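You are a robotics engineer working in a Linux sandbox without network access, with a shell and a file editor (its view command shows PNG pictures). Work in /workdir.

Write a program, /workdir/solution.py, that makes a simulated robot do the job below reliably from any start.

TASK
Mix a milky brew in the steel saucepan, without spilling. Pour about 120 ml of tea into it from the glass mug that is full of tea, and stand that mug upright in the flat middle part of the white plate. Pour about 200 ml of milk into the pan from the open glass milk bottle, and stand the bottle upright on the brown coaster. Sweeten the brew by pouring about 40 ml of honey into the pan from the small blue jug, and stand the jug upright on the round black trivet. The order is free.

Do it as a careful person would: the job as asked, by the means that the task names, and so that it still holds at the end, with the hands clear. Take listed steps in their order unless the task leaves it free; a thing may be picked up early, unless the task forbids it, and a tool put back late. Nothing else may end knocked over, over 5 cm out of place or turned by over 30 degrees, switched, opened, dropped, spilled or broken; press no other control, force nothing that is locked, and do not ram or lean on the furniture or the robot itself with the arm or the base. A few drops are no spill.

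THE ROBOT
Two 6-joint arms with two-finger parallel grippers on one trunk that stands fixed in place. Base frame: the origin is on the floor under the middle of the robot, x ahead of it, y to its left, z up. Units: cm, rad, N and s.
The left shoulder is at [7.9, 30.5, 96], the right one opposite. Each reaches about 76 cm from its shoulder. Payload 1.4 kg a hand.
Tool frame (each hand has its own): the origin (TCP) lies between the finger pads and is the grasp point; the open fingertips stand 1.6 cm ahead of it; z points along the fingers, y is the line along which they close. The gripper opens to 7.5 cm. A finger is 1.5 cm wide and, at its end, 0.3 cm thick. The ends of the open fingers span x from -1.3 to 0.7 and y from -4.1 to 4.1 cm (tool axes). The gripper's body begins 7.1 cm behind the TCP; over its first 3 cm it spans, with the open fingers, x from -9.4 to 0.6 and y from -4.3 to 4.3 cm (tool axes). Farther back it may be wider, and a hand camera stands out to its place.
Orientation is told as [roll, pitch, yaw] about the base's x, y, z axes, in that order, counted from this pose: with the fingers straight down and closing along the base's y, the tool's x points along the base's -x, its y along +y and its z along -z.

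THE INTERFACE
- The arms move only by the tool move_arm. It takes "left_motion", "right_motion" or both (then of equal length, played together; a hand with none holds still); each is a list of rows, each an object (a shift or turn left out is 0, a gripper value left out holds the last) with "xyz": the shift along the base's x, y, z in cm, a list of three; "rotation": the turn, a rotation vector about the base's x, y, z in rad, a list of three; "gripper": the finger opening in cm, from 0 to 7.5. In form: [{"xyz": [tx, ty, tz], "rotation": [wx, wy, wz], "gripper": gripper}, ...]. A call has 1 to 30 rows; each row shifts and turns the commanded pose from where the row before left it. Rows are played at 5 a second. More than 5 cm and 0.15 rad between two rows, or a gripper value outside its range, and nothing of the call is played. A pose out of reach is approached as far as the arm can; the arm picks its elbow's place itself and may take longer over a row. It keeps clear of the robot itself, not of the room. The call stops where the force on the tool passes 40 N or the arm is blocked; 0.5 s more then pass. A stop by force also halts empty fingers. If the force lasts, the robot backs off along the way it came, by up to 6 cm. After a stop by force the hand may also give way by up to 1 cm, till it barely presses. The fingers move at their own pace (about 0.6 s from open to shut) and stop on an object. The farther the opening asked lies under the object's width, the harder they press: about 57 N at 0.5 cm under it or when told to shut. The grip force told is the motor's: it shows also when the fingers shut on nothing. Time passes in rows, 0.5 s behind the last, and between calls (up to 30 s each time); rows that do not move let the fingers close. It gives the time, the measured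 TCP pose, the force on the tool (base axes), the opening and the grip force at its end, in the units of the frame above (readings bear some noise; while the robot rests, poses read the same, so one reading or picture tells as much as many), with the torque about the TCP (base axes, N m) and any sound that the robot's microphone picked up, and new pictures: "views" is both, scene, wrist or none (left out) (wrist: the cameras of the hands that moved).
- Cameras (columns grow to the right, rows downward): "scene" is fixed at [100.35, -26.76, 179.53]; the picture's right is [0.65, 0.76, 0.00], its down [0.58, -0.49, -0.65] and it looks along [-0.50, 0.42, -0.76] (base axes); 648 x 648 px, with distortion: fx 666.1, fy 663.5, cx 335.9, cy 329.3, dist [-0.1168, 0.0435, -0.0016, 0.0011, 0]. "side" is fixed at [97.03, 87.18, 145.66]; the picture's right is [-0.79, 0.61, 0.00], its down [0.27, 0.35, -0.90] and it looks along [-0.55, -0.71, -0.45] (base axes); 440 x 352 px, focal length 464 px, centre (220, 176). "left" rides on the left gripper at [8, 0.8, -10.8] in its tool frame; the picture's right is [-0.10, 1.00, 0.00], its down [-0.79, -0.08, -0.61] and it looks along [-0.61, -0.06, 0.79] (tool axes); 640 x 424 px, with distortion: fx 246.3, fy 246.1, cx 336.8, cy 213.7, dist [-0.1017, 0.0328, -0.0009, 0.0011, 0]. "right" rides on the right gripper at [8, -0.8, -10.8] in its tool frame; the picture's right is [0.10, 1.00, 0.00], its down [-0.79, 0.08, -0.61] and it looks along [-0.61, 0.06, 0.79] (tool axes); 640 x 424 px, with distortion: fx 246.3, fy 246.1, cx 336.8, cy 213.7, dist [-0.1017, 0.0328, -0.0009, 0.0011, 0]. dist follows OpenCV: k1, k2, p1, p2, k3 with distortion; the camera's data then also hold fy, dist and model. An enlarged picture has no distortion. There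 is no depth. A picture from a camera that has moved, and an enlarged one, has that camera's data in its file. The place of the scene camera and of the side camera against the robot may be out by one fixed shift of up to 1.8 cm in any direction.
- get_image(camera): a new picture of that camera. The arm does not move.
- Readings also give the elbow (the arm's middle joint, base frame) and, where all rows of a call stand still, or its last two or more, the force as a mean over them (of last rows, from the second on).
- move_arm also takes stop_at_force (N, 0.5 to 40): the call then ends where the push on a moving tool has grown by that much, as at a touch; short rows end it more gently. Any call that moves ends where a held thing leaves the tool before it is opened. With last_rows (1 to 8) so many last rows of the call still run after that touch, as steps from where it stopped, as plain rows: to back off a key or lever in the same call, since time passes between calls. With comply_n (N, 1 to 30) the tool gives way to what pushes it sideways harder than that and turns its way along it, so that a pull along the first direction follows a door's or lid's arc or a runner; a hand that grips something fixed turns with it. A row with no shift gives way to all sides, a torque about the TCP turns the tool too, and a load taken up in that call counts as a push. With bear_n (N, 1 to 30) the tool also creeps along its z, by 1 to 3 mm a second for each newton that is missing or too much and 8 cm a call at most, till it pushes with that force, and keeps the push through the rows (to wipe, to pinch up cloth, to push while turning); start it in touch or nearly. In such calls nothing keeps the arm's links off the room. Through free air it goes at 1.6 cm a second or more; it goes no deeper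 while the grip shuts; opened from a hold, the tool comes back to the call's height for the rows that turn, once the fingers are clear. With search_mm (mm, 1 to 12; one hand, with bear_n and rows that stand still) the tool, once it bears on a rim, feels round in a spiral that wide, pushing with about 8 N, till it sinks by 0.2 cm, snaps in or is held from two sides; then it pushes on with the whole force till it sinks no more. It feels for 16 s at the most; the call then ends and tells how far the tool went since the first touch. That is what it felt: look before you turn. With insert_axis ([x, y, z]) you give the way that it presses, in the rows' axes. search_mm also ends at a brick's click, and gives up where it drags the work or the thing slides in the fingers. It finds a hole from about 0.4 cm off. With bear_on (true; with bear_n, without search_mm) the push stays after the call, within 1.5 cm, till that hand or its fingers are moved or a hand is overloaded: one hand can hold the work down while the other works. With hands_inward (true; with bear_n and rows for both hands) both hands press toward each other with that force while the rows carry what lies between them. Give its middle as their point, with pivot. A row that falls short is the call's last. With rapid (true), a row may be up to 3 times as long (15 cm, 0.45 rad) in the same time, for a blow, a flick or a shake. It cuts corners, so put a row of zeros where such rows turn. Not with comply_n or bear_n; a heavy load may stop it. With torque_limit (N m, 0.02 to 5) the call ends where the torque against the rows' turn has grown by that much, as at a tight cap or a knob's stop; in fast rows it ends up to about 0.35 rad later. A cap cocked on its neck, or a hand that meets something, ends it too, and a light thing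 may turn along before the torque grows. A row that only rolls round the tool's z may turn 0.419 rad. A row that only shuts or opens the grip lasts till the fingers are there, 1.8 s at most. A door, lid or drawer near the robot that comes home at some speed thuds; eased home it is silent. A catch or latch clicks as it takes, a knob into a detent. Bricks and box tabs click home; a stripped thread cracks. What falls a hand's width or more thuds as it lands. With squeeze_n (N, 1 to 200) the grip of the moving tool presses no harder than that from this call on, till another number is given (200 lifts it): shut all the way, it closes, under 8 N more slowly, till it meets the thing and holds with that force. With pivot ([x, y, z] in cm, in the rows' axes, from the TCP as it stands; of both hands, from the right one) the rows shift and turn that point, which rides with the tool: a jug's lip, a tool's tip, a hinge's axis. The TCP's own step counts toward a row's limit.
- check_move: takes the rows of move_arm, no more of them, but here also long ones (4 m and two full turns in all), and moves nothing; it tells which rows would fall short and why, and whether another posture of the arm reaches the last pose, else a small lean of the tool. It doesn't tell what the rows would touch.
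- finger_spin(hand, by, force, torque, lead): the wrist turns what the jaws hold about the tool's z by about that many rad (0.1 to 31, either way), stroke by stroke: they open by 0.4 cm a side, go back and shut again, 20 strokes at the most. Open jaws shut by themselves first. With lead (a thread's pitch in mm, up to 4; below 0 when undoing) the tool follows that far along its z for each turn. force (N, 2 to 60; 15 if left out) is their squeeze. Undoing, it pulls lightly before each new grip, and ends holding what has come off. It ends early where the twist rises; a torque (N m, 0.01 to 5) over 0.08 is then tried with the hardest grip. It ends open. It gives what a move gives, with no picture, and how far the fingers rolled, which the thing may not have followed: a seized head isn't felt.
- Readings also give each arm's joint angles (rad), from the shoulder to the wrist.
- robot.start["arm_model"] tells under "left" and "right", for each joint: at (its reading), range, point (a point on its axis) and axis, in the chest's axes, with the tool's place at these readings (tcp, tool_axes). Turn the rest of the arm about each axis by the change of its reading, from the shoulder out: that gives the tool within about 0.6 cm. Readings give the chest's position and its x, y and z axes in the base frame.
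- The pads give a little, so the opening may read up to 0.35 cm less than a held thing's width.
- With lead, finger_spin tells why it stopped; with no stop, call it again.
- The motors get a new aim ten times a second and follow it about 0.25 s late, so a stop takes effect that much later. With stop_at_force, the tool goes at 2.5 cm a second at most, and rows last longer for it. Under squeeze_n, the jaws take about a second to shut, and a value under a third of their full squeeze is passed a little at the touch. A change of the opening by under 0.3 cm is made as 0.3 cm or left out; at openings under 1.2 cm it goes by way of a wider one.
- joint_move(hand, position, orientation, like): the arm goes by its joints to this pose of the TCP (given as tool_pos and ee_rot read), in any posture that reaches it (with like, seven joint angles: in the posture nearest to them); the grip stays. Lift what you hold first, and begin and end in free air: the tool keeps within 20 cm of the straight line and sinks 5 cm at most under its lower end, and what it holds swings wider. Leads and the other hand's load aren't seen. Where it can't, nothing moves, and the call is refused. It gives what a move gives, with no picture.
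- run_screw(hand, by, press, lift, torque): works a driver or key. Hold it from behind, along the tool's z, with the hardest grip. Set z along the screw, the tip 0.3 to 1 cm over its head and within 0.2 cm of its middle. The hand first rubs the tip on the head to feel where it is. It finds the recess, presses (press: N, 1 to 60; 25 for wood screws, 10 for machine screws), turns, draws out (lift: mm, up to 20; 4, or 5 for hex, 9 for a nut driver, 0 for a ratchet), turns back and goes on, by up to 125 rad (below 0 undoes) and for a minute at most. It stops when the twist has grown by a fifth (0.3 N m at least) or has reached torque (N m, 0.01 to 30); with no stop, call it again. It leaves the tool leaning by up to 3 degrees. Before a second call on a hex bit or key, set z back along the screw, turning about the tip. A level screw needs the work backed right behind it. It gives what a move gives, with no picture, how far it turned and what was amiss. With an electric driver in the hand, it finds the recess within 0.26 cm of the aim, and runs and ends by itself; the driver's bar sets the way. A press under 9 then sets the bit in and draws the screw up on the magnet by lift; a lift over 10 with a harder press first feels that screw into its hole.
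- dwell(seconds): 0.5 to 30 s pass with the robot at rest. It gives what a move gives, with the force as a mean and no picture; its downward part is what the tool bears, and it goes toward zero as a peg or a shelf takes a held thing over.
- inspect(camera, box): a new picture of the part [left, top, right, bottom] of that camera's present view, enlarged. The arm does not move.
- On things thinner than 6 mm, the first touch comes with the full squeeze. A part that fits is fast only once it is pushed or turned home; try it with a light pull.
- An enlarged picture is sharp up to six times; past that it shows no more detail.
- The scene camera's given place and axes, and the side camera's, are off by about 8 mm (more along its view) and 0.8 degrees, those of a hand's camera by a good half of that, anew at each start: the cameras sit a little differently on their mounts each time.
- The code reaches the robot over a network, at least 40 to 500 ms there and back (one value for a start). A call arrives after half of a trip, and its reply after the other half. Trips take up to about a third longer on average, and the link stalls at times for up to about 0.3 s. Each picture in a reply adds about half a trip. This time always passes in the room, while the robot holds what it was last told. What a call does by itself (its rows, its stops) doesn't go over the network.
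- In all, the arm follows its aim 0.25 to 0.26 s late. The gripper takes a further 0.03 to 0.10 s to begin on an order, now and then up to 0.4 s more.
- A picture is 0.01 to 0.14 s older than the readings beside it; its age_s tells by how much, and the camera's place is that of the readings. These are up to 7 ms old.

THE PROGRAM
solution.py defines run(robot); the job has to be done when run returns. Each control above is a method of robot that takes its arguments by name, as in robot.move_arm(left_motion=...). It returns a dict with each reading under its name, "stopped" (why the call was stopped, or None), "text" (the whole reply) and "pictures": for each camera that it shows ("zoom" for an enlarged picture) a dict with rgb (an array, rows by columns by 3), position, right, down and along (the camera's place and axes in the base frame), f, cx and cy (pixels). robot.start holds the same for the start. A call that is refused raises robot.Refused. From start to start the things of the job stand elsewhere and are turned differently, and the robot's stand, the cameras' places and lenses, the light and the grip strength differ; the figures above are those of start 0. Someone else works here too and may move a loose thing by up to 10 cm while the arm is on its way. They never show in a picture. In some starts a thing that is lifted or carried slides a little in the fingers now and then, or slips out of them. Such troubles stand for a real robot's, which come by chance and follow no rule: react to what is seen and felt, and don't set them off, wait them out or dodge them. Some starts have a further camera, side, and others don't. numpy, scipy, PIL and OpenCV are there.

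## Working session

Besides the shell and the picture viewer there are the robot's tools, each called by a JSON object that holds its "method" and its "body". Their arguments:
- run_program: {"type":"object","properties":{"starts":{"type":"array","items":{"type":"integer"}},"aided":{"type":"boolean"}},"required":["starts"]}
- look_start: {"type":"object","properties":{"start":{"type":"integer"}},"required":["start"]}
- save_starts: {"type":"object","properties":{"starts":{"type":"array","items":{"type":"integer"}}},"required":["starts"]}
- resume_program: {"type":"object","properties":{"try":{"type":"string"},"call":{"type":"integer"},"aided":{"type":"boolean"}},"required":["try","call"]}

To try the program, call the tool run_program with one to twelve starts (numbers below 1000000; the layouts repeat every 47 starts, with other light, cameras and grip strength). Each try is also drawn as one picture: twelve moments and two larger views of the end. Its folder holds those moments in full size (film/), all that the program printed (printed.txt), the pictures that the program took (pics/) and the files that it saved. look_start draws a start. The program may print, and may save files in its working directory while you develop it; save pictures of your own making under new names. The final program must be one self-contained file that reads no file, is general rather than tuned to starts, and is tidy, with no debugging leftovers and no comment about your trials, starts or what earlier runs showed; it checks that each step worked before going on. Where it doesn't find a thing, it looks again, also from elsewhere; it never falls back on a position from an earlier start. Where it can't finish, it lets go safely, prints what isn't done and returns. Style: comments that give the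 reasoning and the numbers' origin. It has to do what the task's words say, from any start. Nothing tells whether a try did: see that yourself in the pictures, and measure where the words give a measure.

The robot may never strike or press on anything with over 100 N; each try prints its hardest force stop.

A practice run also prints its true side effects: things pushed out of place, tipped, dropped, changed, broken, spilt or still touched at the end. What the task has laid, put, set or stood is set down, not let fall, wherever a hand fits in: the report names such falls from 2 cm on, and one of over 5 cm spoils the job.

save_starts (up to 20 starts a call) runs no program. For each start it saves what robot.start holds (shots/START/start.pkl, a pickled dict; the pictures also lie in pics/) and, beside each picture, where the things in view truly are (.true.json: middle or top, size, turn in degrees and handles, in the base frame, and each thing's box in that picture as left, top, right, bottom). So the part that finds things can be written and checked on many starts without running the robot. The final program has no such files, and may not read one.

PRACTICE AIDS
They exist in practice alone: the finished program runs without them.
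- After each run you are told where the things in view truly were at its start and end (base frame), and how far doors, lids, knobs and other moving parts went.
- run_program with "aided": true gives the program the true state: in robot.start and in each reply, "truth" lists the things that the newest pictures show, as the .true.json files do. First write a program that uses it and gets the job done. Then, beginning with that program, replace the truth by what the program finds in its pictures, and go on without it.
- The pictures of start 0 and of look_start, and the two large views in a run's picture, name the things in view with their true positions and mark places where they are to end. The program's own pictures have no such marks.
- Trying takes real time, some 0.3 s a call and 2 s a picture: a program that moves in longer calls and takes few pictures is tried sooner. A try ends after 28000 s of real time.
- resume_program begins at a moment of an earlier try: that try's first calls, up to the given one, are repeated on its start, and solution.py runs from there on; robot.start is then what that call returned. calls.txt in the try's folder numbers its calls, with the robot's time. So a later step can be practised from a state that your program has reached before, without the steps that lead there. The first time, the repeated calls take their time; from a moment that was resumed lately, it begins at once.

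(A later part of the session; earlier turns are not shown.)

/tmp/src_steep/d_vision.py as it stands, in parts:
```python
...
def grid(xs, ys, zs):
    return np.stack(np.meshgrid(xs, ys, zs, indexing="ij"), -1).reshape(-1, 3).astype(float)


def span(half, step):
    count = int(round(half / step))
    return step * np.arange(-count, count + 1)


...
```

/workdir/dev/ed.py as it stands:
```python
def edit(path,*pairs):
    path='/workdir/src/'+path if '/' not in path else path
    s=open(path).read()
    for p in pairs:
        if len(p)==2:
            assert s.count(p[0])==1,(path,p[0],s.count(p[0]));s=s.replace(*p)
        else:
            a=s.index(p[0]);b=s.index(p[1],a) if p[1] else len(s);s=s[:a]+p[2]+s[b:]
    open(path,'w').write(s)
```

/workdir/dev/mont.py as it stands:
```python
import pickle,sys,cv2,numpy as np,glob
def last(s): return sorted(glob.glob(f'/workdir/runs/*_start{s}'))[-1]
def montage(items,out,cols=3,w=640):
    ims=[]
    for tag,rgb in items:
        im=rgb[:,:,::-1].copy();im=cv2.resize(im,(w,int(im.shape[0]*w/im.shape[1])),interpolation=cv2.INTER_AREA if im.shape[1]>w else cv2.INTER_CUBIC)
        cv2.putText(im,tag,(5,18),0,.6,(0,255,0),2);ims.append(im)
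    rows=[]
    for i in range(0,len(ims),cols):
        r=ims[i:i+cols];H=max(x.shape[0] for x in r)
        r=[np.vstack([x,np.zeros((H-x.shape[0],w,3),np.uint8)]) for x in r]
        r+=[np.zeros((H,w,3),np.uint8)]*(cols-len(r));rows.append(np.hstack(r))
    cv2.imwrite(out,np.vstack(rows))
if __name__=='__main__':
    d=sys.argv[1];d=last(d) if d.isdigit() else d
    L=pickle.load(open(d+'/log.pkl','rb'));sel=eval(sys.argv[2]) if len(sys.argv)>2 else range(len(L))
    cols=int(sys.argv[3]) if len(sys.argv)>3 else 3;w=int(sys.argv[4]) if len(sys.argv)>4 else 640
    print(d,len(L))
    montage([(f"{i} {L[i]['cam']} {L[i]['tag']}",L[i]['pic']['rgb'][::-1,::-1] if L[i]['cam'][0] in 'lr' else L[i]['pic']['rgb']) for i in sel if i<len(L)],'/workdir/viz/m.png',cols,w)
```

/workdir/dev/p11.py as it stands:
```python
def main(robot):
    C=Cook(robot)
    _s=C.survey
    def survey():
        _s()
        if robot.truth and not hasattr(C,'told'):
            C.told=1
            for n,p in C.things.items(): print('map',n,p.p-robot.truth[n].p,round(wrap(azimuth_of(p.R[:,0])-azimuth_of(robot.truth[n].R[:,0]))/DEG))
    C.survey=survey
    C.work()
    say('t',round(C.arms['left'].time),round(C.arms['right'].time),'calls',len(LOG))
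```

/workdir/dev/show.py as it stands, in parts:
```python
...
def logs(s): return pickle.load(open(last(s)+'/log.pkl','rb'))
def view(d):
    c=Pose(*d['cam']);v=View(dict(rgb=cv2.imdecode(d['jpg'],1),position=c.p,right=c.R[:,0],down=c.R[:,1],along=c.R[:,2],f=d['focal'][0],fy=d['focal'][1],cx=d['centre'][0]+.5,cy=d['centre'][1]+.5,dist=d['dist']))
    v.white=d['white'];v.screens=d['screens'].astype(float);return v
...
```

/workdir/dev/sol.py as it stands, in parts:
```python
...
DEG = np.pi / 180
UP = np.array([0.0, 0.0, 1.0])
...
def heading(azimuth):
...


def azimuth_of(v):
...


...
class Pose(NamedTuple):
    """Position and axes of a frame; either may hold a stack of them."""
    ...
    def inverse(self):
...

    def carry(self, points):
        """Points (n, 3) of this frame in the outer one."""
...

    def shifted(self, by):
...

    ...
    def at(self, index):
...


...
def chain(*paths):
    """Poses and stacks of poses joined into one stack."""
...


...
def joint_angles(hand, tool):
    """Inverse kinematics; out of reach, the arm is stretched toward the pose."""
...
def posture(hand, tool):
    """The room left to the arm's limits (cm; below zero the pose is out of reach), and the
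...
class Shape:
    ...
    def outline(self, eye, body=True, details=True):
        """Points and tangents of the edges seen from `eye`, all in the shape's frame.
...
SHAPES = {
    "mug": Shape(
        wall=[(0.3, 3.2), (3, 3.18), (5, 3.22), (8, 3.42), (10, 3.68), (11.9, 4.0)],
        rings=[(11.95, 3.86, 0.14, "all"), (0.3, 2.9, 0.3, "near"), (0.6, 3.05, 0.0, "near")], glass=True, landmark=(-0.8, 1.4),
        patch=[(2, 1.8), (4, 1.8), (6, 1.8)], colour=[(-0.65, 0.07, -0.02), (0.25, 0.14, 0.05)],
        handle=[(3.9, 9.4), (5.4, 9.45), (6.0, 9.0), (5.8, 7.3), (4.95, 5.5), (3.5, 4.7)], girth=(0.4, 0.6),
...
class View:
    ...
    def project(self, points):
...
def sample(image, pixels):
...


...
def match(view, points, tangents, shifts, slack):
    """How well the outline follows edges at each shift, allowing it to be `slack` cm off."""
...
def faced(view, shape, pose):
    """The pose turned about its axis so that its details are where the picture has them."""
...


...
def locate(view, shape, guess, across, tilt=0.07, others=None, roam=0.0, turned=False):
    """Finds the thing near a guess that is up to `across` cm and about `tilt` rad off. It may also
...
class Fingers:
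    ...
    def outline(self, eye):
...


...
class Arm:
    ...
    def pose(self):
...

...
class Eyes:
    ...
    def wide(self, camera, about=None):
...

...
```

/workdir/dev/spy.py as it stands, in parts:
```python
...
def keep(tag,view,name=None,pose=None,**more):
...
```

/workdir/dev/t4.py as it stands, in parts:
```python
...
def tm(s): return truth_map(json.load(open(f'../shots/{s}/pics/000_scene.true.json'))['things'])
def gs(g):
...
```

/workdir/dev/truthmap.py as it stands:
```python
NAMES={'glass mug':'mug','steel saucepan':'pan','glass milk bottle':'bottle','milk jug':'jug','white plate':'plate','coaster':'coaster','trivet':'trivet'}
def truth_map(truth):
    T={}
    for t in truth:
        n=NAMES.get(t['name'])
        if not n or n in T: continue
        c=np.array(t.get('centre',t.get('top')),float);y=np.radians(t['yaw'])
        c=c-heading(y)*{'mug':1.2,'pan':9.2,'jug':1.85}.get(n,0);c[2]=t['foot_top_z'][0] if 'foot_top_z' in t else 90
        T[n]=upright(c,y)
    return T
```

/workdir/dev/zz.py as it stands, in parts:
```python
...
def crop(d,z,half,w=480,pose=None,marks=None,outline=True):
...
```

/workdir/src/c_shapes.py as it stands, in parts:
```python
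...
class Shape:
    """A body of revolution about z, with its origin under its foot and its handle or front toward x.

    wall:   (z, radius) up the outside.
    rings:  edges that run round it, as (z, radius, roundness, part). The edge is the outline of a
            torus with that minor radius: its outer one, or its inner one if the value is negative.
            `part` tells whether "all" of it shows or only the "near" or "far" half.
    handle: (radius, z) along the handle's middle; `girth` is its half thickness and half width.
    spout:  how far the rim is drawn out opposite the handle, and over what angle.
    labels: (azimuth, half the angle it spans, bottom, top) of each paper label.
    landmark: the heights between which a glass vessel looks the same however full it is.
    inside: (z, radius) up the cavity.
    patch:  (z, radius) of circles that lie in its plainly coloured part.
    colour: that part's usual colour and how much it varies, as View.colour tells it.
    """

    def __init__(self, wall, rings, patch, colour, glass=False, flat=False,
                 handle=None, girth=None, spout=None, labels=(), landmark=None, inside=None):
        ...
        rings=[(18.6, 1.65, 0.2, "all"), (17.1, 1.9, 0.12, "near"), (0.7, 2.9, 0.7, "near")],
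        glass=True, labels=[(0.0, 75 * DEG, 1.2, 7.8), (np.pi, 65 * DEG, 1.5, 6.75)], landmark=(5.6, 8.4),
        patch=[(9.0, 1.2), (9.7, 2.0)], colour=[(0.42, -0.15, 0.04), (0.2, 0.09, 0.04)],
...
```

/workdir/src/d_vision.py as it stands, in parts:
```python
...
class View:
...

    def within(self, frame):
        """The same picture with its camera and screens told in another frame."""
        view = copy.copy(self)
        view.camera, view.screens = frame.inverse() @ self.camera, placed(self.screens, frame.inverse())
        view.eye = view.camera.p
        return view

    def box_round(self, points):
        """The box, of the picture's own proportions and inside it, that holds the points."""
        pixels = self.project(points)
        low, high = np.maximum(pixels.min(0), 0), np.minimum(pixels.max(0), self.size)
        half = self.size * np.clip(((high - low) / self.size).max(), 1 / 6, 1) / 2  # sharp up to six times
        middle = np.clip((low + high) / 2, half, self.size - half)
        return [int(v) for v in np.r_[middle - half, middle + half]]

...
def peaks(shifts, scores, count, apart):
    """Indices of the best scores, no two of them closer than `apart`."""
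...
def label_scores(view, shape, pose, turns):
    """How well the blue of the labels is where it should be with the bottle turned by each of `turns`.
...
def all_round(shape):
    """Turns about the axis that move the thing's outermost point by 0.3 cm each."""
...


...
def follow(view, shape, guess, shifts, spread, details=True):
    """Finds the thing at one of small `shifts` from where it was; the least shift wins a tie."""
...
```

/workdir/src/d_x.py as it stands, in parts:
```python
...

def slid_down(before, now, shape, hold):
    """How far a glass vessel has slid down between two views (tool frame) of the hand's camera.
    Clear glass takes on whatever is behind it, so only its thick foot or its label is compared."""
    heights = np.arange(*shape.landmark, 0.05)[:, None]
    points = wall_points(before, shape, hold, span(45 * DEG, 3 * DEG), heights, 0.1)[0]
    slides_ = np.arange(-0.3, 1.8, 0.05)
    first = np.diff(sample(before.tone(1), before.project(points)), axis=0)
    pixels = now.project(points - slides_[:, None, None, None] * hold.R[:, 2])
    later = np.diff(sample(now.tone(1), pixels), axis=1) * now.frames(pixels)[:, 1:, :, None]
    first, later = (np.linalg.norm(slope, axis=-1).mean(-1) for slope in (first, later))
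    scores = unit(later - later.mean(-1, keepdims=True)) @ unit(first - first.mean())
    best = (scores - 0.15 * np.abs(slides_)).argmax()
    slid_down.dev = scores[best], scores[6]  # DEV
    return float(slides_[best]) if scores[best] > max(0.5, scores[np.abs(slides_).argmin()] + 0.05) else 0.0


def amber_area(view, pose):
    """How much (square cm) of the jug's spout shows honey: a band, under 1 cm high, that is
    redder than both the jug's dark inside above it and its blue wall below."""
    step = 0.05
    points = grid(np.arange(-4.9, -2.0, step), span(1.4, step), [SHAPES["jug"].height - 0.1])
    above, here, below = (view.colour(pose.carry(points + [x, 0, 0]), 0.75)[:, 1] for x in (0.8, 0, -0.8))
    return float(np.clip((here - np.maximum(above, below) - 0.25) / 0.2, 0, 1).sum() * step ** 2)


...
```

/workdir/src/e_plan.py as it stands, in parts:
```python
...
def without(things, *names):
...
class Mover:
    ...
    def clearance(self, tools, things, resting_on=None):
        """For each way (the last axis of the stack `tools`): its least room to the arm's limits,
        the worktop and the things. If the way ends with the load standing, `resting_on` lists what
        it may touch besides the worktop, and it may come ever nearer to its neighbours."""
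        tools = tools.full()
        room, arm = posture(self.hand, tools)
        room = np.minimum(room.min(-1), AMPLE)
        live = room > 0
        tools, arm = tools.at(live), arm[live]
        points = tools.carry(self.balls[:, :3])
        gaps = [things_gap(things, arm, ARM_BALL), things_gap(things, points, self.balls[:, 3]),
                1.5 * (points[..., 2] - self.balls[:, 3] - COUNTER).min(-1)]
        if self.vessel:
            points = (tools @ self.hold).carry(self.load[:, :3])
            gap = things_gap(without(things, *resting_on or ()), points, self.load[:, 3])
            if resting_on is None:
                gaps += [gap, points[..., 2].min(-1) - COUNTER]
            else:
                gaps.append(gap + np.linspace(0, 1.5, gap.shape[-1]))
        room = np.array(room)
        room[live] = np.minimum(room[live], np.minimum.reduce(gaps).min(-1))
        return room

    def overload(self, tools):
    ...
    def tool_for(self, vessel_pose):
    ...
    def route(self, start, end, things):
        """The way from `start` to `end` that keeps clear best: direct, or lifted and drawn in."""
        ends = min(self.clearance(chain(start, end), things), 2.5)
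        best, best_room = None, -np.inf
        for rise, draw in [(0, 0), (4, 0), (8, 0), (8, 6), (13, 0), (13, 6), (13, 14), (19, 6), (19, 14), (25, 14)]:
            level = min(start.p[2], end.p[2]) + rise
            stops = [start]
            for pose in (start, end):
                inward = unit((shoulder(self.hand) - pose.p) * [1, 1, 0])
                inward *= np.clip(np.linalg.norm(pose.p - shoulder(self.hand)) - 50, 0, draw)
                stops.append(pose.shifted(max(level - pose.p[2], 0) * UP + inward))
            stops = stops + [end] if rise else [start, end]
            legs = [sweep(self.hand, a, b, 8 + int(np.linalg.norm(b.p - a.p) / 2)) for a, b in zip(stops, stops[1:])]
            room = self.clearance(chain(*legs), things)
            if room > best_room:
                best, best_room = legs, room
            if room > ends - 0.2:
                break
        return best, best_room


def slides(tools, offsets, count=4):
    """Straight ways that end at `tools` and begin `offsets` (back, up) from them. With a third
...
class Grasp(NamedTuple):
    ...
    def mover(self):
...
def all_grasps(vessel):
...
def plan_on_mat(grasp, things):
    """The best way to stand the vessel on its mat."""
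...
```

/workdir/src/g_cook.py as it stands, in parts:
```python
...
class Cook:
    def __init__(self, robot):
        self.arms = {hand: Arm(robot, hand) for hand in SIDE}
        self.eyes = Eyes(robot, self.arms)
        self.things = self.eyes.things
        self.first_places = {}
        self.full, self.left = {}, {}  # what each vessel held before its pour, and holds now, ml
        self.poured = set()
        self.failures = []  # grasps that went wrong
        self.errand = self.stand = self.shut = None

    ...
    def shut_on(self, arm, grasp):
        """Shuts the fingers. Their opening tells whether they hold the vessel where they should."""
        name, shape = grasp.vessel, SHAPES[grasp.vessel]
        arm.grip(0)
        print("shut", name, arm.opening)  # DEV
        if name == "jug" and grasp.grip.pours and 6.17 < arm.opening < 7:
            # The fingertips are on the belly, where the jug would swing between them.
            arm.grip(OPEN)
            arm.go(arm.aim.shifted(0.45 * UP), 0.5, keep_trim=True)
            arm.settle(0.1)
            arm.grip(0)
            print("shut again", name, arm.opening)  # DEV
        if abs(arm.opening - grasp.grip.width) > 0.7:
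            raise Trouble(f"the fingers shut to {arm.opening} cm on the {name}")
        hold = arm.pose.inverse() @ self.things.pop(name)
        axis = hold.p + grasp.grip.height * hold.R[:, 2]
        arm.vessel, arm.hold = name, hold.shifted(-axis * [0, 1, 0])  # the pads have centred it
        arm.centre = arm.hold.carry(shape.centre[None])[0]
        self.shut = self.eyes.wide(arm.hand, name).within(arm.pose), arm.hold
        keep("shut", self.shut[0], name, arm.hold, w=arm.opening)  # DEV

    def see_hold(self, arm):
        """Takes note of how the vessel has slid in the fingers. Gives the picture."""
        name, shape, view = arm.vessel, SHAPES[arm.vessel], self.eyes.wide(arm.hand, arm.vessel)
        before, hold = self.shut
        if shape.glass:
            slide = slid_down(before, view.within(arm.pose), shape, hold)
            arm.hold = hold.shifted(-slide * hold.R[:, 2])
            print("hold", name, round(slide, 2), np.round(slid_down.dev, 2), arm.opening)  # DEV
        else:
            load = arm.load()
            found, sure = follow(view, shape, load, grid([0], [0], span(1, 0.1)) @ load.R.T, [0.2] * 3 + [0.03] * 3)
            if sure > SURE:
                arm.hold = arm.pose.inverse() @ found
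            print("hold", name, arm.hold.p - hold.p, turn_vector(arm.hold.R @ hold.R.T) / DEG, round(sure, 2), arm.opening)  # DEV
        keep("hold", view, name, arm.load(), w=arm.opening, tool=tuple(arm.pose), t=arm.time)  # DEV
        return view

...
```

```bash
cd /workdir/dev; sleep 60; cat o1.txt o2.txt | sort -n | sed 's/  *[0-9]*s$//'
```

```text
0 jLp> 1.3 | jR 1.9 | mLp 1.6 | bLp 1.5
1 jL> 0.3 | jLp> 0.3 | jR 1.3 | mRp 1.8 | bLp 0.9
2 jR> 1.1 | jLp> 1.1 | jR 2.1 | mLp 1.6 | bLp 1.3
3 jLp> 1.3 | jR 2.1 | mLp 1.6 | bLp 1.6
4 jL> -0.1 [3.  3.  0.4] | jLp> -0.1 [0.8 1.1 3.  3. ] | jL -0.0 [ 3.  -0.3  1.3] | mLp 1.6 | bLp 0.9
5 jL> 1.1 | jLp> 1.1 | jR 2.1 | mLp 1.6 | bLp 1.3
6 jR> 1.3 | jLp> 1.3 | jR 1.9 | mLp 1.6 | bLp 1.5
7 jR> 1.1 | jLp> 1.1 | jR 2.2 | mLp 1.5 | bLp 1.3
8 jRp> 0.3 | jR 2.1 | mRp 1.7 | bRp> 0.9 | bL 2.2
9 jR> 1.2 | jLp> 1.2 | jR 1.4 | mLp 1.6 | bLp 1.6
10 jR> 1.1 | jLp> 1.1 | jR 2.1 | mLp> 1.6 | mR 2.2 | bLp 1.3
11 jLp> -0.1 [1.  0.8 1.2 3. ] | jL -0.0 [ 3.  -0.3  1.3] | mLp 1.6 | bLp 0.9
12 jLp> 0.0 | jR 0.0 | mLp 1.6 | bLp 1.0
13 jLp> 1.2 | jR 1.9 | mLp 1.6 | bLp 1.5
14 jLp> 0.0 [0.4 0.3 2.8 3. ] | jR 1.0 [3.  0.9 3. ] | mLp> 1.6 | mR 2.1 | bLp 0.9
15 jL> 1.3 | jLp> 1.3 | jR 1.9 | mLp 1.6 | bLp 1.5
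16 jL> 1.2 | jLp> 1.2 | jR 2.1 | mLp 1.6 | bLp 1.4
17 jL> 0.3 | jRp> 0.3 | jR 2.1 | mRp 1.7 | bL> 0.9 | bRp 0.9
18 jR> 0.3 | jLp> 0.3 [0.7 1.3 1.3 3. ] | jR 1.0 [ 2.  -0.3  3. ] | mLp 1.6 | bLp 0.9
19 jR> 1.3 | jLp> 1.3 | jR 1.9 | mLp 1.6 | bLp 1.5
20 jL> 1.1 | jLp> 1.1 | jR 2.1 | mLp 1.6 | bLp 1.3
21 jLp> 0.8 | jR 1.9 | mLp 1.6 | bLp 1.2
22 jL> 1.3 | jLp> 1.3 | jR 1.9 | mLp 1.6 | bLp 1.5
23 jL> 0.3 | jLp> 0.3 [3.  0.7 1.4 3. ] | jR 2.1 | mRp 1.8 | bLp 0.9
24 jR> 1.2 | jLp> 1.2 | jR 2.1 | mLp 1.6 | bLp 1.4
25 jL> 0.3 | jRp> 0.3 | jR 2.1 | mRp 1.7 | bLp 0.3
26 jLp> 0.8 | jR 1.9 | mLp 1.6 | bLp 1.5
27 jR> 1.3 | jLp> 1.3 | jR 1.9 | mLp 1.6 | bLp 1.5
28 jRp> 1.3 | jR 2.1 | mRp 1.7 | bRp 1.6
29 jL> 1.1 | jLp> 1.1 | jR 2.1 | mLp> 1.6 | mR 2.2 | bLp 1.4
30 jR> 1.2 | jLp> 1.2 | jR 1.4 | mLp 1.6 | bLp 1.6
31 jR> 1.2 | jLp> 1.2 | jR 1.4 | mLp 1.6 | bLp 1.6
32 jL> 1.1 | jLp> 1.1 | jR 2.1 | mLp> 1.6 | mR 2.2 | bLp 1.3
33 jR> 1.2 | jLp> 1.2 | jR 1.4 | mLp 1.6 | bLp 1.6
34 jLp> 0.8 | jR 1.9 | mLp 1.6 | bLp 1.5
35 jR> -0.0 | jLp> -0.1 | jL -0.0 [ 3.  -0.3  1.3] | mLp 1.6 | bLp 0.9
36 jLp> 1.1 | jR 2.1 | mLp> 1.6 | mR 2.2 | bLp 1.3
37 jLp> 0.8 | jR 2.0 | mLp 1.2 | bLp 1.3
38 jR> 1.1 | jLp> 1.1 | jR 2.1 | mLp> 1.6 | mR 2.2 | bLp 1.3
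39 jL> 1.3 | jRp> 1.3 | jR 2.2 | mRp 1.7 | bRp 1.3
40 jL> 1.3 | jLp> 1.3 | jR 1.9 | mLp 1.6 | bLp 1.5
41 jL> 0.6 | jLp> 0.6 | jL 0.6 | mLp 1.6 | bLp 1.4
42 jLp> 0.3 [1.  0.8 3.  3. ] | jR 2.1 | mRp 1.8 | bLp 0.9
43 jLp> 1.2 | jR 1.4 | mLp 1.6 | bLp 1.6
44 jLp> 0.6 | jR 0.6 | mLp 1.6 | bLp 1.0
45 jR> 0.8 | jLp> 0.8 | jR 1.9 | mLp 1.6 | bLp 1.5
46 jL> 0.3 | jRp> 0.3 [0.9 1.  3.  3. ] | jR 2.1 | mRp 1.7 | bL> 0.9 | bRp 0.9
```

```bash
cd /workdir/dev; export OMP_NUM_THREADS=1 OPENBLAS_NUM_THREADS=1; python3 - <<'E'
from ed import edit
edit('e_plan.py',
('for rise, draw in [(0, 0), (4, 0), (8, 0), (8, 6), (13, 0), (13, 6), (13, 14), (19, 6), (19, 14), (25, 14)]:',
 'for rise, draw in [(0, 0), *itertools.product((4, 8, 11, 14, 19, 25), (0, 3, 6, 10, 15))]:'))
E
./build.sh spy.py p11.py;  (python3 t22.py "[4,14,21]" > o1.txt 2>&1 &) ; python3 t22.py "[18,11,35]" > o2.txt 2>&1; sleep 5; cat o1.txt o2.txt | sort -n
```

```text
4 jL> -0.1 [3.  3.  0.4] | jLp> -0.1 [0.8 1.1 3.  3. ] | jL -0.0 [ 3.  -0.3  1.3] | mLp 1.6 | bLp 0.9  26s
11 jLp> -0.1 [1.  0.8 1.2 3. ] | jL -0.0 [ 3.  -0.3  1.3] | mLp 1.6 | bLp 0.9  21s
14 jLp> 0.0 [0.4 0.3 2.8 3. ] | jR 1.0 | mLp> 1.6 | mR 2.1 | bLp 0.9  24s
18 jR> 0.3 | jLp> 0.3 [0.7 1.3 1.3 3. ] | jR 1.0 [2.2 0.6 3. ] | mLp 1.6 | bLp 0.9  26s
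21 jLp> 0.8 | jR 1.9 | mLp 1.6 | bLp 1.2  19s
35 jR> -0.0 | jLp> -0.1 | jL -0.0 [ 3.  -0.3  1.3] | mLp 1.6 | bLp 0.9  27s
```

```bash
cd /workdir/dev; export OMP_NUM_THREADS=1 OPENBLAS_NUM_THREADS=1; cat > t24.py <<'E'
from t4 import *
T=tm(11);G=all_grasps('jug');print({n:p.p for n,p in T.items()})
R=sorted([(plan_on_mat(g,T).worth,i) for i,g in enumerate(G)])[::-1][:6]
for w,i in R:
    g=G[i];st=plan_on_mat(g,T);m=g.mover();goal=m.tool_for(st.pose);way=slides(goal,st.lift)
    print(gs(g),round(w,2),st.pose.p-T['trivet'].p,st.lift,st.way,'az',round(azimuth_of(goal.R[:,2])/DEG),'room',posture(g.hand,way)[0],'start clear',m.clearance(chain(way.at(0)),without(T,'jug')),joint_angles(g.hand,way.at(0))/DEG)
E
python3 t24.py
```

```text
{'mug': array([56.9, 11.7, 90. ]), 'pan': array([62. , 30.2, 90. ]), 'plate': array([ 51.6, -16.3,  90. ]), 'bottle': array([59., 49., 90.]), 'coaster': array([45.1, 47.2, 90. ]), 'jug': array([43.1, 32.3, 90. ]), 'trivet': array([75.,  7., 90.])}
l18/-160 -0.08 [0.  0.  1.8] (4.0, 3.5) (9.0, 3.0) az -30 room [ 3.5  2.4  1.2 -0. ] start clear -0.30914044919404393 [-14.4  49.8  48.6  10.3  14.8   4.9]
l18/160 -0.08 [0.  0.  1.8] (4.0, 3.5) (9.0, 3.0) az -30 room [ 3.5  2.4  1.2 -0. ] start clear -0.30914044919404393 [-14.4  49.8  48.6  10.3  14.8   4.9]
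l18/180 -0.08 [0.  0.  1.8] (4.0, 3.5) (9.0, 3.0) az -30 room [ 3.5  2.4  1.2 -0. ] start clear -0.30914044919404393 [-14.4  49.8  48.6  10.3  14.8   4.9]
l18/-0 -0.08 [0.  0.  1.8] (4.0, 3.5) (9.0, 3.0) az -30 room [ 3.5  2.4  1.2 -0. ] start clear -0.30914044919404393 [-14.4  49.8  48.6  10.3  14.8   4.9]
r10/160 -0.08 [-1.7 -4.2  1.8] (2.0, 3.5, 12) (3.0, 7.0) az 30 room [6.  3.8 1.3 0.7] start clear 0.9306963684379488 [ 24.6  54.1  59.2 -25.4  -5.4   0.2]
r10/180 -0.08 [-1.7 -4.2  1.8] (2.0, 3.5, 12) (3.0, 7.0) az 30 room [6.  3.8 1.3 0.7] start clear 0.9306963684379488 [ 24.6  54.1  59.2 -25.4  -5.4   0.2]
```

```bash
cd /workdir/dev; export OMP_NUM_THREADS=1 OPENBLAS_NUM_THREADS=1; python3 - <<'E'
from ed import edit
edit('e_plan.py',
('''        room[live] = np.minimum(room[live], np.minimum.reduce(gaps).min(-1))
        return room
''','''        room[live] = np.minimum(room[live], np.minimum.reduce(gaps).min(-1))
        return room - (room <= 0)  # so that no lesser cost makes a touch look like the better choice
'''))
E
./build.sh spy.py p11.py;  (python3 t22.py "[4,14,12,17,25,44]" > o1.txt 2>&1 &) ; python3 t22.py "[18,11,35,1,41,42,46]" > o2.txt 2>&1; sleep 5; cat o1.txt o2.txt | sort -n
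```

```text
1 jL> 0.3 | jLp> 0.3 | jR 1.3 | mRp 1.8 | bLp 0.9  26s
4 jL> -0.1 [3.  3.  0.4] | jLp> -0.1 [0.8 1.1 3.  3. ] | jL -0.1 [3.  0.6 0.9] | mLp 1.6 | bLp 0.9  30s
11 jLp> -0.1 [1.  0.8 1.2 3. ] | jR -0.1 [2.9 0.7 1.6] | mLp 1.6 | bLp 0.9  22s
12 jLp> 0.0 | jR 0.0 | mLp 1.6 | bLp 1.0  22s
14 jLp> 0.0 [0.4 0.3 2.8 3. ] | jR 1.0 | mLp> 1.6 | mR 2.1 | bLp 0.9  24s
17 jL> 0.3 | jRp> 0.3 | jR 2.1 | mRp 1.7 | bL> 0.9 | bRp 0.9  31s
18 jR> 0.3 | jLp> 0.3 [0.7 1.3 1.3 3. ] | jR 1.0 [2.2 0.6 3. ] | mLp 1.6 | bLp 0.9  31s
25 jL> 0.3 | jRp> 0.3 | jR 2.1 | mRp 1.7 | bLp 0.3  30s
35 jR> -0.2 | jLp> -0.2 [0.3 0.2 3.  3. ] | jL -0.1 [3.  0.6 0.9] | mLp 1.6 | bLp 0.9  30s
41 jL> 0.6 | jLp> 0.6 | jL 0.6 | mLp 1.6 | bLp 1.4  34s
42 jLp> 0.3 [1.  0.8 3.  3. ] | jR 2.1 | mRp 1.8 | bLp 0.9  19s
44 jLp> 0.6 | jR 0.6 | mLp 1.6 | bLp 1.0  22s
46 jL> 0.3 | jRp> 0.3 [0.9 1.  3.  3. ] | jR 2.1 | mRp 1.7 | bL> 0.9 | bRp 0.9  34s
```

```bash
cd /workdir/dev; export OMP_NUM_THREADS=1 OPENBLAS_NUM_THREADS=1; cat > t25.py <<'E'
from show import *
def prof(v,shape,pose):
    S=np.arange(-0.8,1.5,0.05)
    P,Tn=shape.outline((v.eye-pose.p)@pose.R);k=(P[:,2]>shape.landmark[0])&(P[:,2]<shape.landmark[1])&(np.abs(Tn[:,2])<.5)
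    return S,match(v,pose.carry(P[k]),Tn[k]@pose.R.T,-S[:,None]*pose.R[:,2],0.05)
for r in sys.argv[1].split(','):
    L,V=logs(r);h0=None
    for i,d in enumerate(V):
        if d['name'] in('mug','bottle') and d['tag'] in('shut','hold'):
            v=view(d);n=d['name']
            if d['tag']=='shut': h0=Pose(*d['pose']);cam=v.camera;pose=h0;print();print(r,n,end=': ')
            else: pose=v.camera@cam.inverse()@h0
            S,sc=prof(v,SHAPES[n],pose);b=sc.argmax();o=np.where(np.abs(S-S[b])>.25,sc,-1)
            print(f"{S[b]:.2f}({sc[b]:.2f}/{o.max():.2f})",end=' ')
E
python3 t25.py 024_start2
```

```text
024_start2 mug: -0.05(0.73/0.71) -0.05(0.70/0.58) -0.10(0.69/0.54) -0.05(0.60/0.51) 
024_start2 mug: 0.00(0.41/0.37) -0.05(0.46/0.35) -0.05(0.46/0.36) -0.05(0.35/0.21) -0.05(0.37/0.23) 0.00(0.51/0.25) -0.05(0.37/0.24) -0.05(0.45/0.25) -0.05(0.35/0.20) -0.05(0.44/0.26) -0.05(0.33/0.20) -0.05(0.43/0.23) -0.10(0.34/0.21) -0.10(0.34/0.20) -0.05(0.55/0.35) 
024_start2 bottle: -0.75(0.27/0.16) -0.75(0.26/0.17) -0.80(0.25/0.16) -0.80(0.20/0.11) -0.80(0.20/0.11) -0.75(0.31/0.05) -0.70(0.21/0.11) -0.75(0.30/0.04) -0.70(0.21/0.11) -0.70(0.34/0.06) -0.70(0.23/0.11) -0.70(0.32/0.06) -0.70(0.23/0.12) -0.70(0.33/0.04) -0.70(0.21/0.11) -0.70(0.21/0.11) -0.70(0.30/0.11) 
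```

```bash
cd /workdir/dev; export OMP_NUM_THREADS=1 OPENBLAS_NUM_THREADS=1; python3 show.py 2 "(aim|home|shut) bottle" 5 380
```

```text
(no output)
```

View /workdir/viz/m.png

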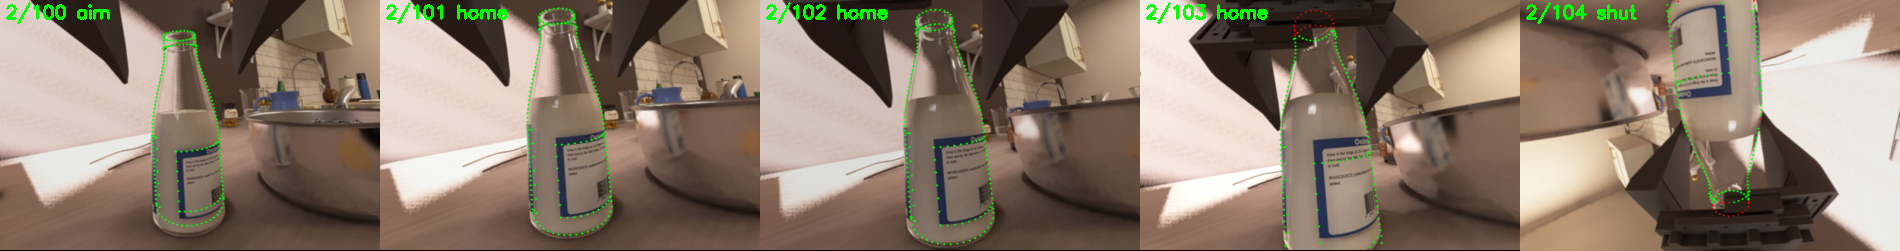

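```bash
cd /workdir/dev; export OMP_NUM_THREADS=1 OPENBLAS_NUM_THREADS=1; cat zz.py; cat t20.py
```

```text
from show import *
from mont import montage
def crop(d,z,half,w=480,pose=None,marks=None,outline=True):
    v=view(d);p=pose or Pose(*d['pose']);c=p.carry(np.array([[0,0,z]],float))[0];u=v.project(c);h=half*v.scale(c)
    M=np.array([[2*h/w,0,u[0]-h],[0,2*h/w,u[1]-h]])
    im=cv2.warpAffine(v.rgb,M,(w,w),flags=cv2.WARP_INVERSE_MAP|cv2.INTER_CUBIC)
    def put(P,col):
        for q in (v.project(P)-u+h)*w/(2*h):
            if np.abs(q).max()<3000: cv2.circle(im,(int(q[0]*16),int(q[1]*16)),18,col,-1,cv2.LINE_AA,4)
    if outline: put(seen_outline(v,SHAPES[d['name']],p)[0],(0,255,0))
    if marks is not None: put(marks,(255,0,255))
    return im[::-1,::-1].copy() if v.camera.R[:,1]@p.R[:,2]>0 else im
if __name__=='__main__':
    items=[]
    for a in sys.argv[3:]:
        s,idx=a.split(':');L,V=logs(s)
        items+=[(f"{s[-3:]}/{i} {V[i]['tag']}",crop(V[i],float(sys.argv[1]),float(sys.argv[2]))) for i in eval(idx)]
    montage(items,'/workdir/viz/m.png',4,480)
from zz import *
import time
def grip_frame(tool,load):
    y=tool.R[:,1];z=unit(load.R[:,2]-y*(y@load.R[:,2]));return Pose(load.p-y*(y@(load.p-tool.p)),np.c_[np.cross(y,z),y,z])
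items=[]
for s,name,idx in [('023_start2','bottle',[35,36,37,38]),('022_start9','bottle',[0,1,2,3]),('022_start19','bottle',[0,1,2,3]),('011_start0','bottle',[0,1,2,3]),
                   ('023_start2','mug',[24,25,26,27]),('022_start3','mug',[0,1,2,3]),('022_start6','mug',[0,1,2,3]),('011_start0','mug',[25,26,27,28])]:
    L,V=logs(s);sh=SHAPES[name];p=Pose(*V[idx[0]]['pose']);p=upright(p.p+[.5,.5,.5],azimuth_of(p.R[:,0]));p0=p
    for k,i in enumerate(idx):
        v=view(V[i]);t=time.time()
        if k==0: p,sure=locate(v,sh,p,2.5,.07,turned=True)
        else: p,sure=follow(v,sh,p,grid(*[span(.8,.1)]*3),[.3]*3+[.012,.012,.1])
        print(s,name,p.p-p0.p,p.R[:2,2]/DEG,round(azimuth_of(p.R[:,0])/DEG),round(sure,2),round(time.time()-t,2))
        if k in(0,3): items.append((f'{s} {i}',crop(V[i],*((9,11) if name=='bottle' else (6,8)),360,p)))
montage(items,'/workdir/viz/m.png',4,360)
```

```bash
cd /workdir/dev; export OMP_NUM_THREADS=1 OPENBLAS_NUM_THREADS=1; cat > t26.py <<'E'
from zz import *
sh=SHAPES['bottle'];lab=sh.labels;items=[]
for s,i in [('024_start2',101),('024_start2',102),('023_start2',36),('022_start9',1),('022_start19',1),('011_start0',1)]:
    L,V=logs(s);v=view(V[i]);p=Pose(*V[i]['pose']);sh.labels=()
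    p,sure=locate(v,sh,p,1.0,.03);sh.labels=lab;p=faced(v,sh,p);print(s,round(sure,2),p.p)
    az=azimuth_of((v.eye-p.p)@p.R);a0=round(az/DEG/10)*10
    A=(a0+np.arange(-80,80,.5))*DEG;Z=np.arange(9,0,-.03)
    P=p.carry((heading(A)*3.6+Z[:,None,None]*UP).reshape(-1,3)).reshape(len(Z),len(A),3)
    im=np.ascontiguousarray(sample(v.rgb.astype(np.float32),v.project(P)).clip(0,255).astype(np.uint8))
    for z in range(1,9): y=int((9-z)/.03);im[y,::6]=(255,0,0)
    for k in range(0,320,40): im[::6,k]=(255,0,0);cv2.putText(im,str((a0-80+k//2)%360),(k+1,295),0,.35,(255,255,0))
    items.append((s[-7:],im))
montage(items,'/workdir/viz/m.png',3,480)
E
python3 t26.py
```

```text
024_start2 0.72 [65.64 32.32 89.88]
024_start2 0.6 [65.89 32.04 90.26]
023_start2 0.77 [66.33 30.4  90.63]
022_start9 0.66 [56.24 61.74 89.41]
022_start19 0.83 [56.38 41.44 90.29]
011_start0 0.77 [63.32 48.47 89.85]
```

View /workdir/viz/m.png

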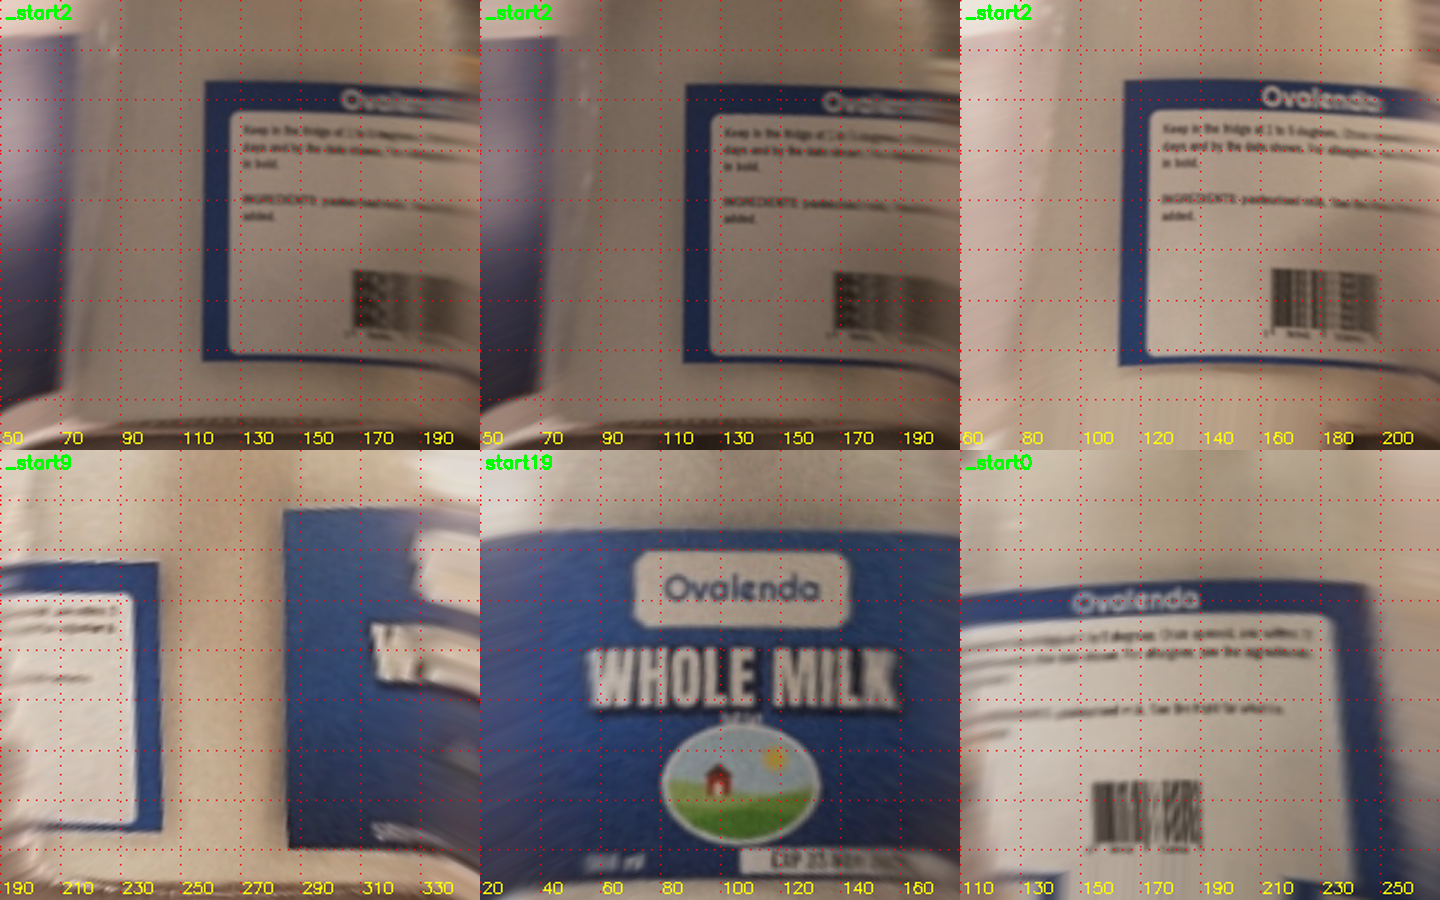

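```bash
cd /workdir/dev; export OMP_NUM_THREADS=1 OPENBLAS_NUM_THREADS=1; cat > t27.py <<'E'
from zz import *
sh=SHAPES['bottle'];lab=sh.labels;items=[]
for s,i in [('024_start2',101),('022_start9',1),('022_start19',1),('011_start0',1)]:
    L,V=logs(s);v=view(V[i]);p=Pose(*V[i]['pose']);sh.labels=()
    p,sure=locate(v,sh,p,1.0,.03);sh.labels=lab;p=faced(v,sh,p);print(s,(v.eye-p.p)@p.R,p.R[:2,2]/DEG)
    items.append((s[-7:],np.vstack([crop(V[i],15,5.5,380,p),crop(V[i],4,5.5,380,p)])))
montage(items,'/workdir/viz/m.png',4,380)
E
python3 t27.py
```

```text
024_start2 [-13.16  14.84  10.82] [ 0.22 -0.57]
022_start9 [ -1.55 -20.55  11.29] [ 3.49 -2.11]
022_start19 [-4.86 19.22 11.12] [1.16 1.99]
011_start0 [-21.04  -2.15  10.09] [-0.15 -3.42]
```

View /workdir/viz/m.png

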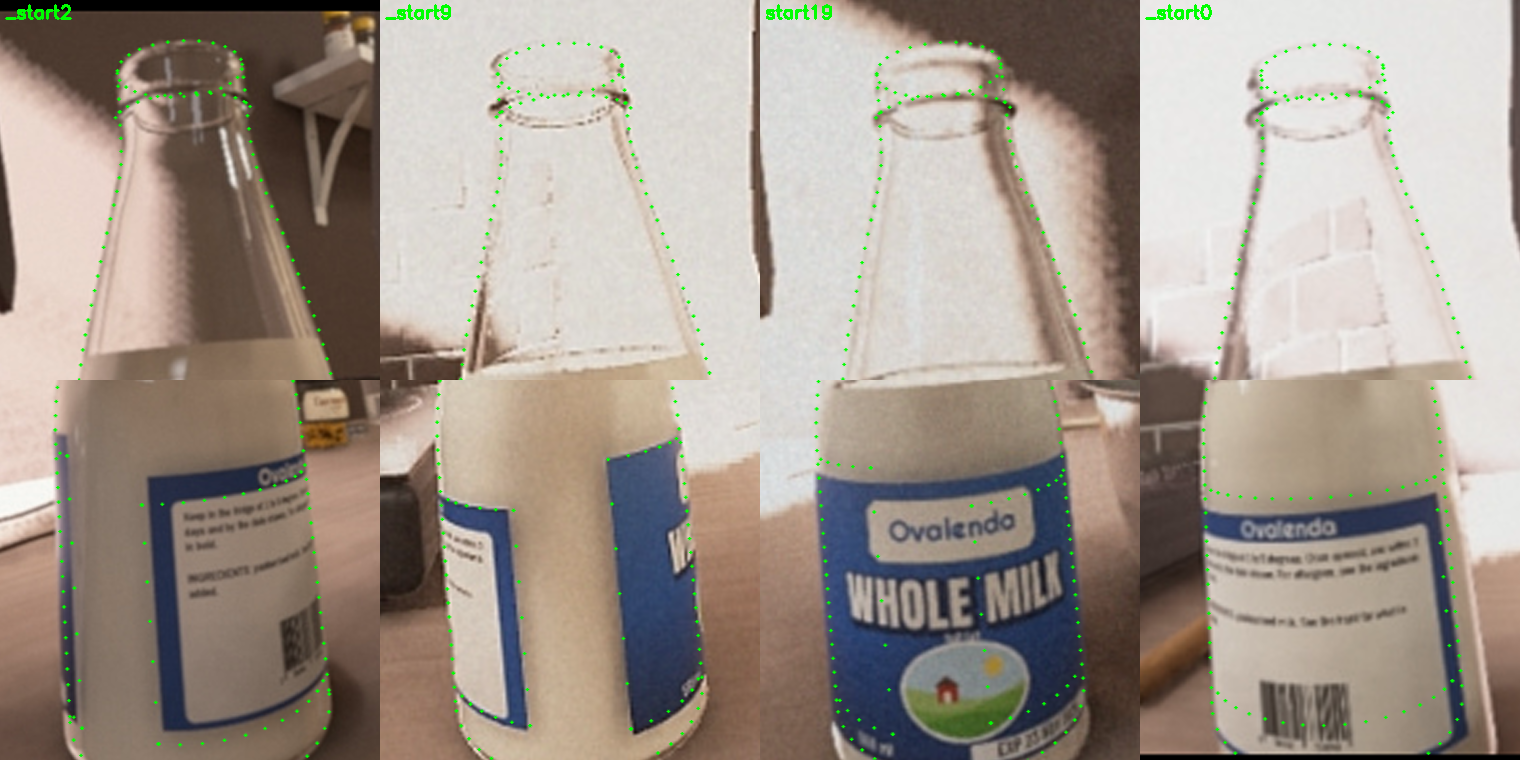

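```bash
cd /workdir/dev; export OMP_NUM_THREADS=1 OPENBLAS_NUM_THREADS=1; python3 - <<'E'
from ed import edit
edit('c_shapes.py',
('''        glass=True, labels=[(0.0, 75 * DEG, 1.2, 7.8), (np.pi, 65 * DEG, 1.5, 6.75)], landmark=(5.6, 8.4),''',
'''        labels=[(0.0, 75 * DEG, 1.1, 7.8), (np.pi, 63 * DEG, 1.4, 6.72), (np.pi, 55 * DEG, 1.55, 6.15)],
        glass=True, landmark=(5.6, 8.4),'''),
('of each paper label.','of each paper label, and of the white field in one.'))
edit('d_x.py',
('def slid_down(','def amber_area','''def slid_down(view, shape, pose):
    """How far below `pose` a held glass vessel has slid. Clear glass takes on whatever is behind
    it, so only the edges of its thick foot or of its labels' tops count, and no slide is likeliest."""
    points, tangents = shape.outline((view.eye - pose.p) @ pose.R)
    marks = (points[:, 2] > shape.landmark[0]) & (points[:, 2] < shape.landmark[1]) & (np.abs(tangents[:, 2]) < 0.5)
    drops = np.arange(-0.9, 2.0, 0.03)
    scores = match(view, pose.carry(points[marks]), tangents[marks] @ pose.R.T, -drops[:, None] * pose.R[:, 2], 0.05)
    best = (scores - 0.08 * np.minimum(np.abs(drops) / 0.3, 1) - 0.03 * np.abs(drops)).argmax()
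    slid_down.dev = scores[best], np.where(np.abs(drops - drops[best]) > 0.25, scores, -1).max()  # DEV
    return float(drops[best]) if scores[best] > 0.15 else 0.0


'''))
edit('g_cook.py',
('''        self.shut = self.eyes.wide(arm.hand, name).within(arm.pose), arm.hold
        keep("shut", self.shut[0], name, arm.hold, w=arm.opening)  # DEV
''','''        self.hold0 = arm.hold  # DEV
        self.see_hold(arm)
'''),
('self.errand = self.stand = self.shut = None','self.errand = self.stand = None'),
('''        before, hold = self.shut
        if shape.glass:
            slide = slid_down(before, view.within(arm.pose), shape, hold)
            arm.hold = hold.shifted(-slide * hold.R[:, 2])
            print("hold", name, round(slide, 2), np.round(slid_down.dev, 2), arm.opening)  # DEV
        else:
            load = arm.load()
''','''        load, hold = arm.load(), self.hold0
        if shape.glass:
            arm.hold = arm.hold.shifted(-slid_down(view, shape, load) * arm.hold.R[:, 2])
            print("hold", name, round((hold.p - arm.hold.p) @ hold.R[:, 2], 2), np.round(slid_down.dev, 2), arm.opening)  # DEV
        else:
'''))
edit('d_vision.py',('    def within(','    def box_round',''))
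E
./build.sh spy.py p11.py
cat > t28.py <<'E'
from zz import *
sh=SHAPES['bottle'];items=[]
for s,i in [('024_start2',100),('024_start2',101),('023_start2',35),('022_start9',1),('022_start19',1),('011_start0',1)]:
    L,V=logs(s);v=view(V[i]);p0=Pose(*V[i]['pose'])
    T=all_round(sh);sc=label_scores(v,sh,p0,T);k=peaks(T[:,None],sc,3,.5)
    p0=faced(v,sh,p0);out=[]
    for d in [(0,0,0),(.8,.5,.5),(-.8,-.5,-.6),(-1,1,0)]:
        p,sure=locate(v,sh,p0.shifted(np.array(d)),2.5,.05);q,s2=follow(v,sh,p,grid(*[span(.8,.1)]*3),[.3]*3+[.02,.02,.05]);out.append(f"{p.p-p0.p}>{q.p-p0.p}{s2:.2f}")
    print(s,T[k]/DEG,sc[k],v.white,'\n  ',*out)
    items.append((s[-7:],crop(V[i],9,11,300,q)))
montage(items,'/workdir/viz/m.png',6,300)
E
python3 t28.py
```

```text
024_start2 [358.1   0.  281.7] [0.72 0.7  0.64] [5.22 5.   4.83] 
   [-0.89  0.96 -0.14]>[-0.92  1.   -0.13]0.64 [ 0.12 -0.16  0.25]>[-0.82  0.86 -0.15]0.64 [ 0.11 -0.15  0.26]>[-0.82  0.86 -0.14]0.64 [ 0.12 -0.16  0.25]>[-0.82  0.86 -0.15]0.64
024_start2 [358.1    0.   329.45] [0.71 0.69 0.63] [5.22 5.   4.83] 
   [ 0.29 -0.45  0.7 ]>[-0.55  0.55  0.28]0.69 [ 0.04 -0.12  0.31]>[-0.25  0.26  0.13]0.70 [ 0.14 -0.23  0.32]>[-0.22  0.23  0.12]0.70 [-0.57  0.6   0.29]>[-0.59  0.62  0.28]0.68
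023_start2 [267.38 200.54 238.73] [0.8  0.62 0.58] [5.12 4.9  4.73] 
   [-0.08  0.03  0.35]>[-0.07  0.02  0.33]0.67 [-0.15  0.07  0.39]>[-0.09  0.03  0.34]0.68 [-0.1   0.04  0.36]>[-0.08  0.03  0.33]0.68 [-0.12  0.06  0.37]>[-0.08  0.03  0.34]0.68
022_start9 [272.15 329.45  33.42] [0.68 0.41 0.33] [5.27 5.05 4.86] 
   [-0.12 -0.02  0.05]>[-0.13 -0.01  0.05]0.66 [-0.12 -0.02  0.05]>[-0.13 -0.01  0.05]0.66 [-0.12 -0.02  0.05]>[-0.13 -0.01  0.05]0.66 [-0.12 -0.02  0.05]>[-0.13 -0.01  0.05]0.66
022_start19 [ 85.94 152.79  33.42] [0.4  0.31 0.24] [5.14 4.96 4.83] 
   [-0.46  0.26  0.79]>[-0.56  0.29  0.79]0.82 [ 0.41 -0.11  0.79]>[ 0.38 -0.1   0.8 ]0.81 [ 0.41 -0.11  0.79]>[ 0.38 -0.1   0.8 ]0.81 [-0.    0.05  0.48]>[-0.    0.07  0.48]0.82
011_start0 [272.15 300.8  329.45] [0.8  0.66 0.64] [5.14 4.96 4.82] 
   [-0.22 -0.06  0.15]>[-0.24 -0.07  0.14]0.74 [-0.22 -0.06  0.15]>[-0.24 -0.07  0.14]0.74 [-0.22 -0.06  0.15]>[-0.24 -0.07  0.14]0.74 [-0.22 -0.06  0.15]>[-0.24 -0.07  0.14]0.74
```

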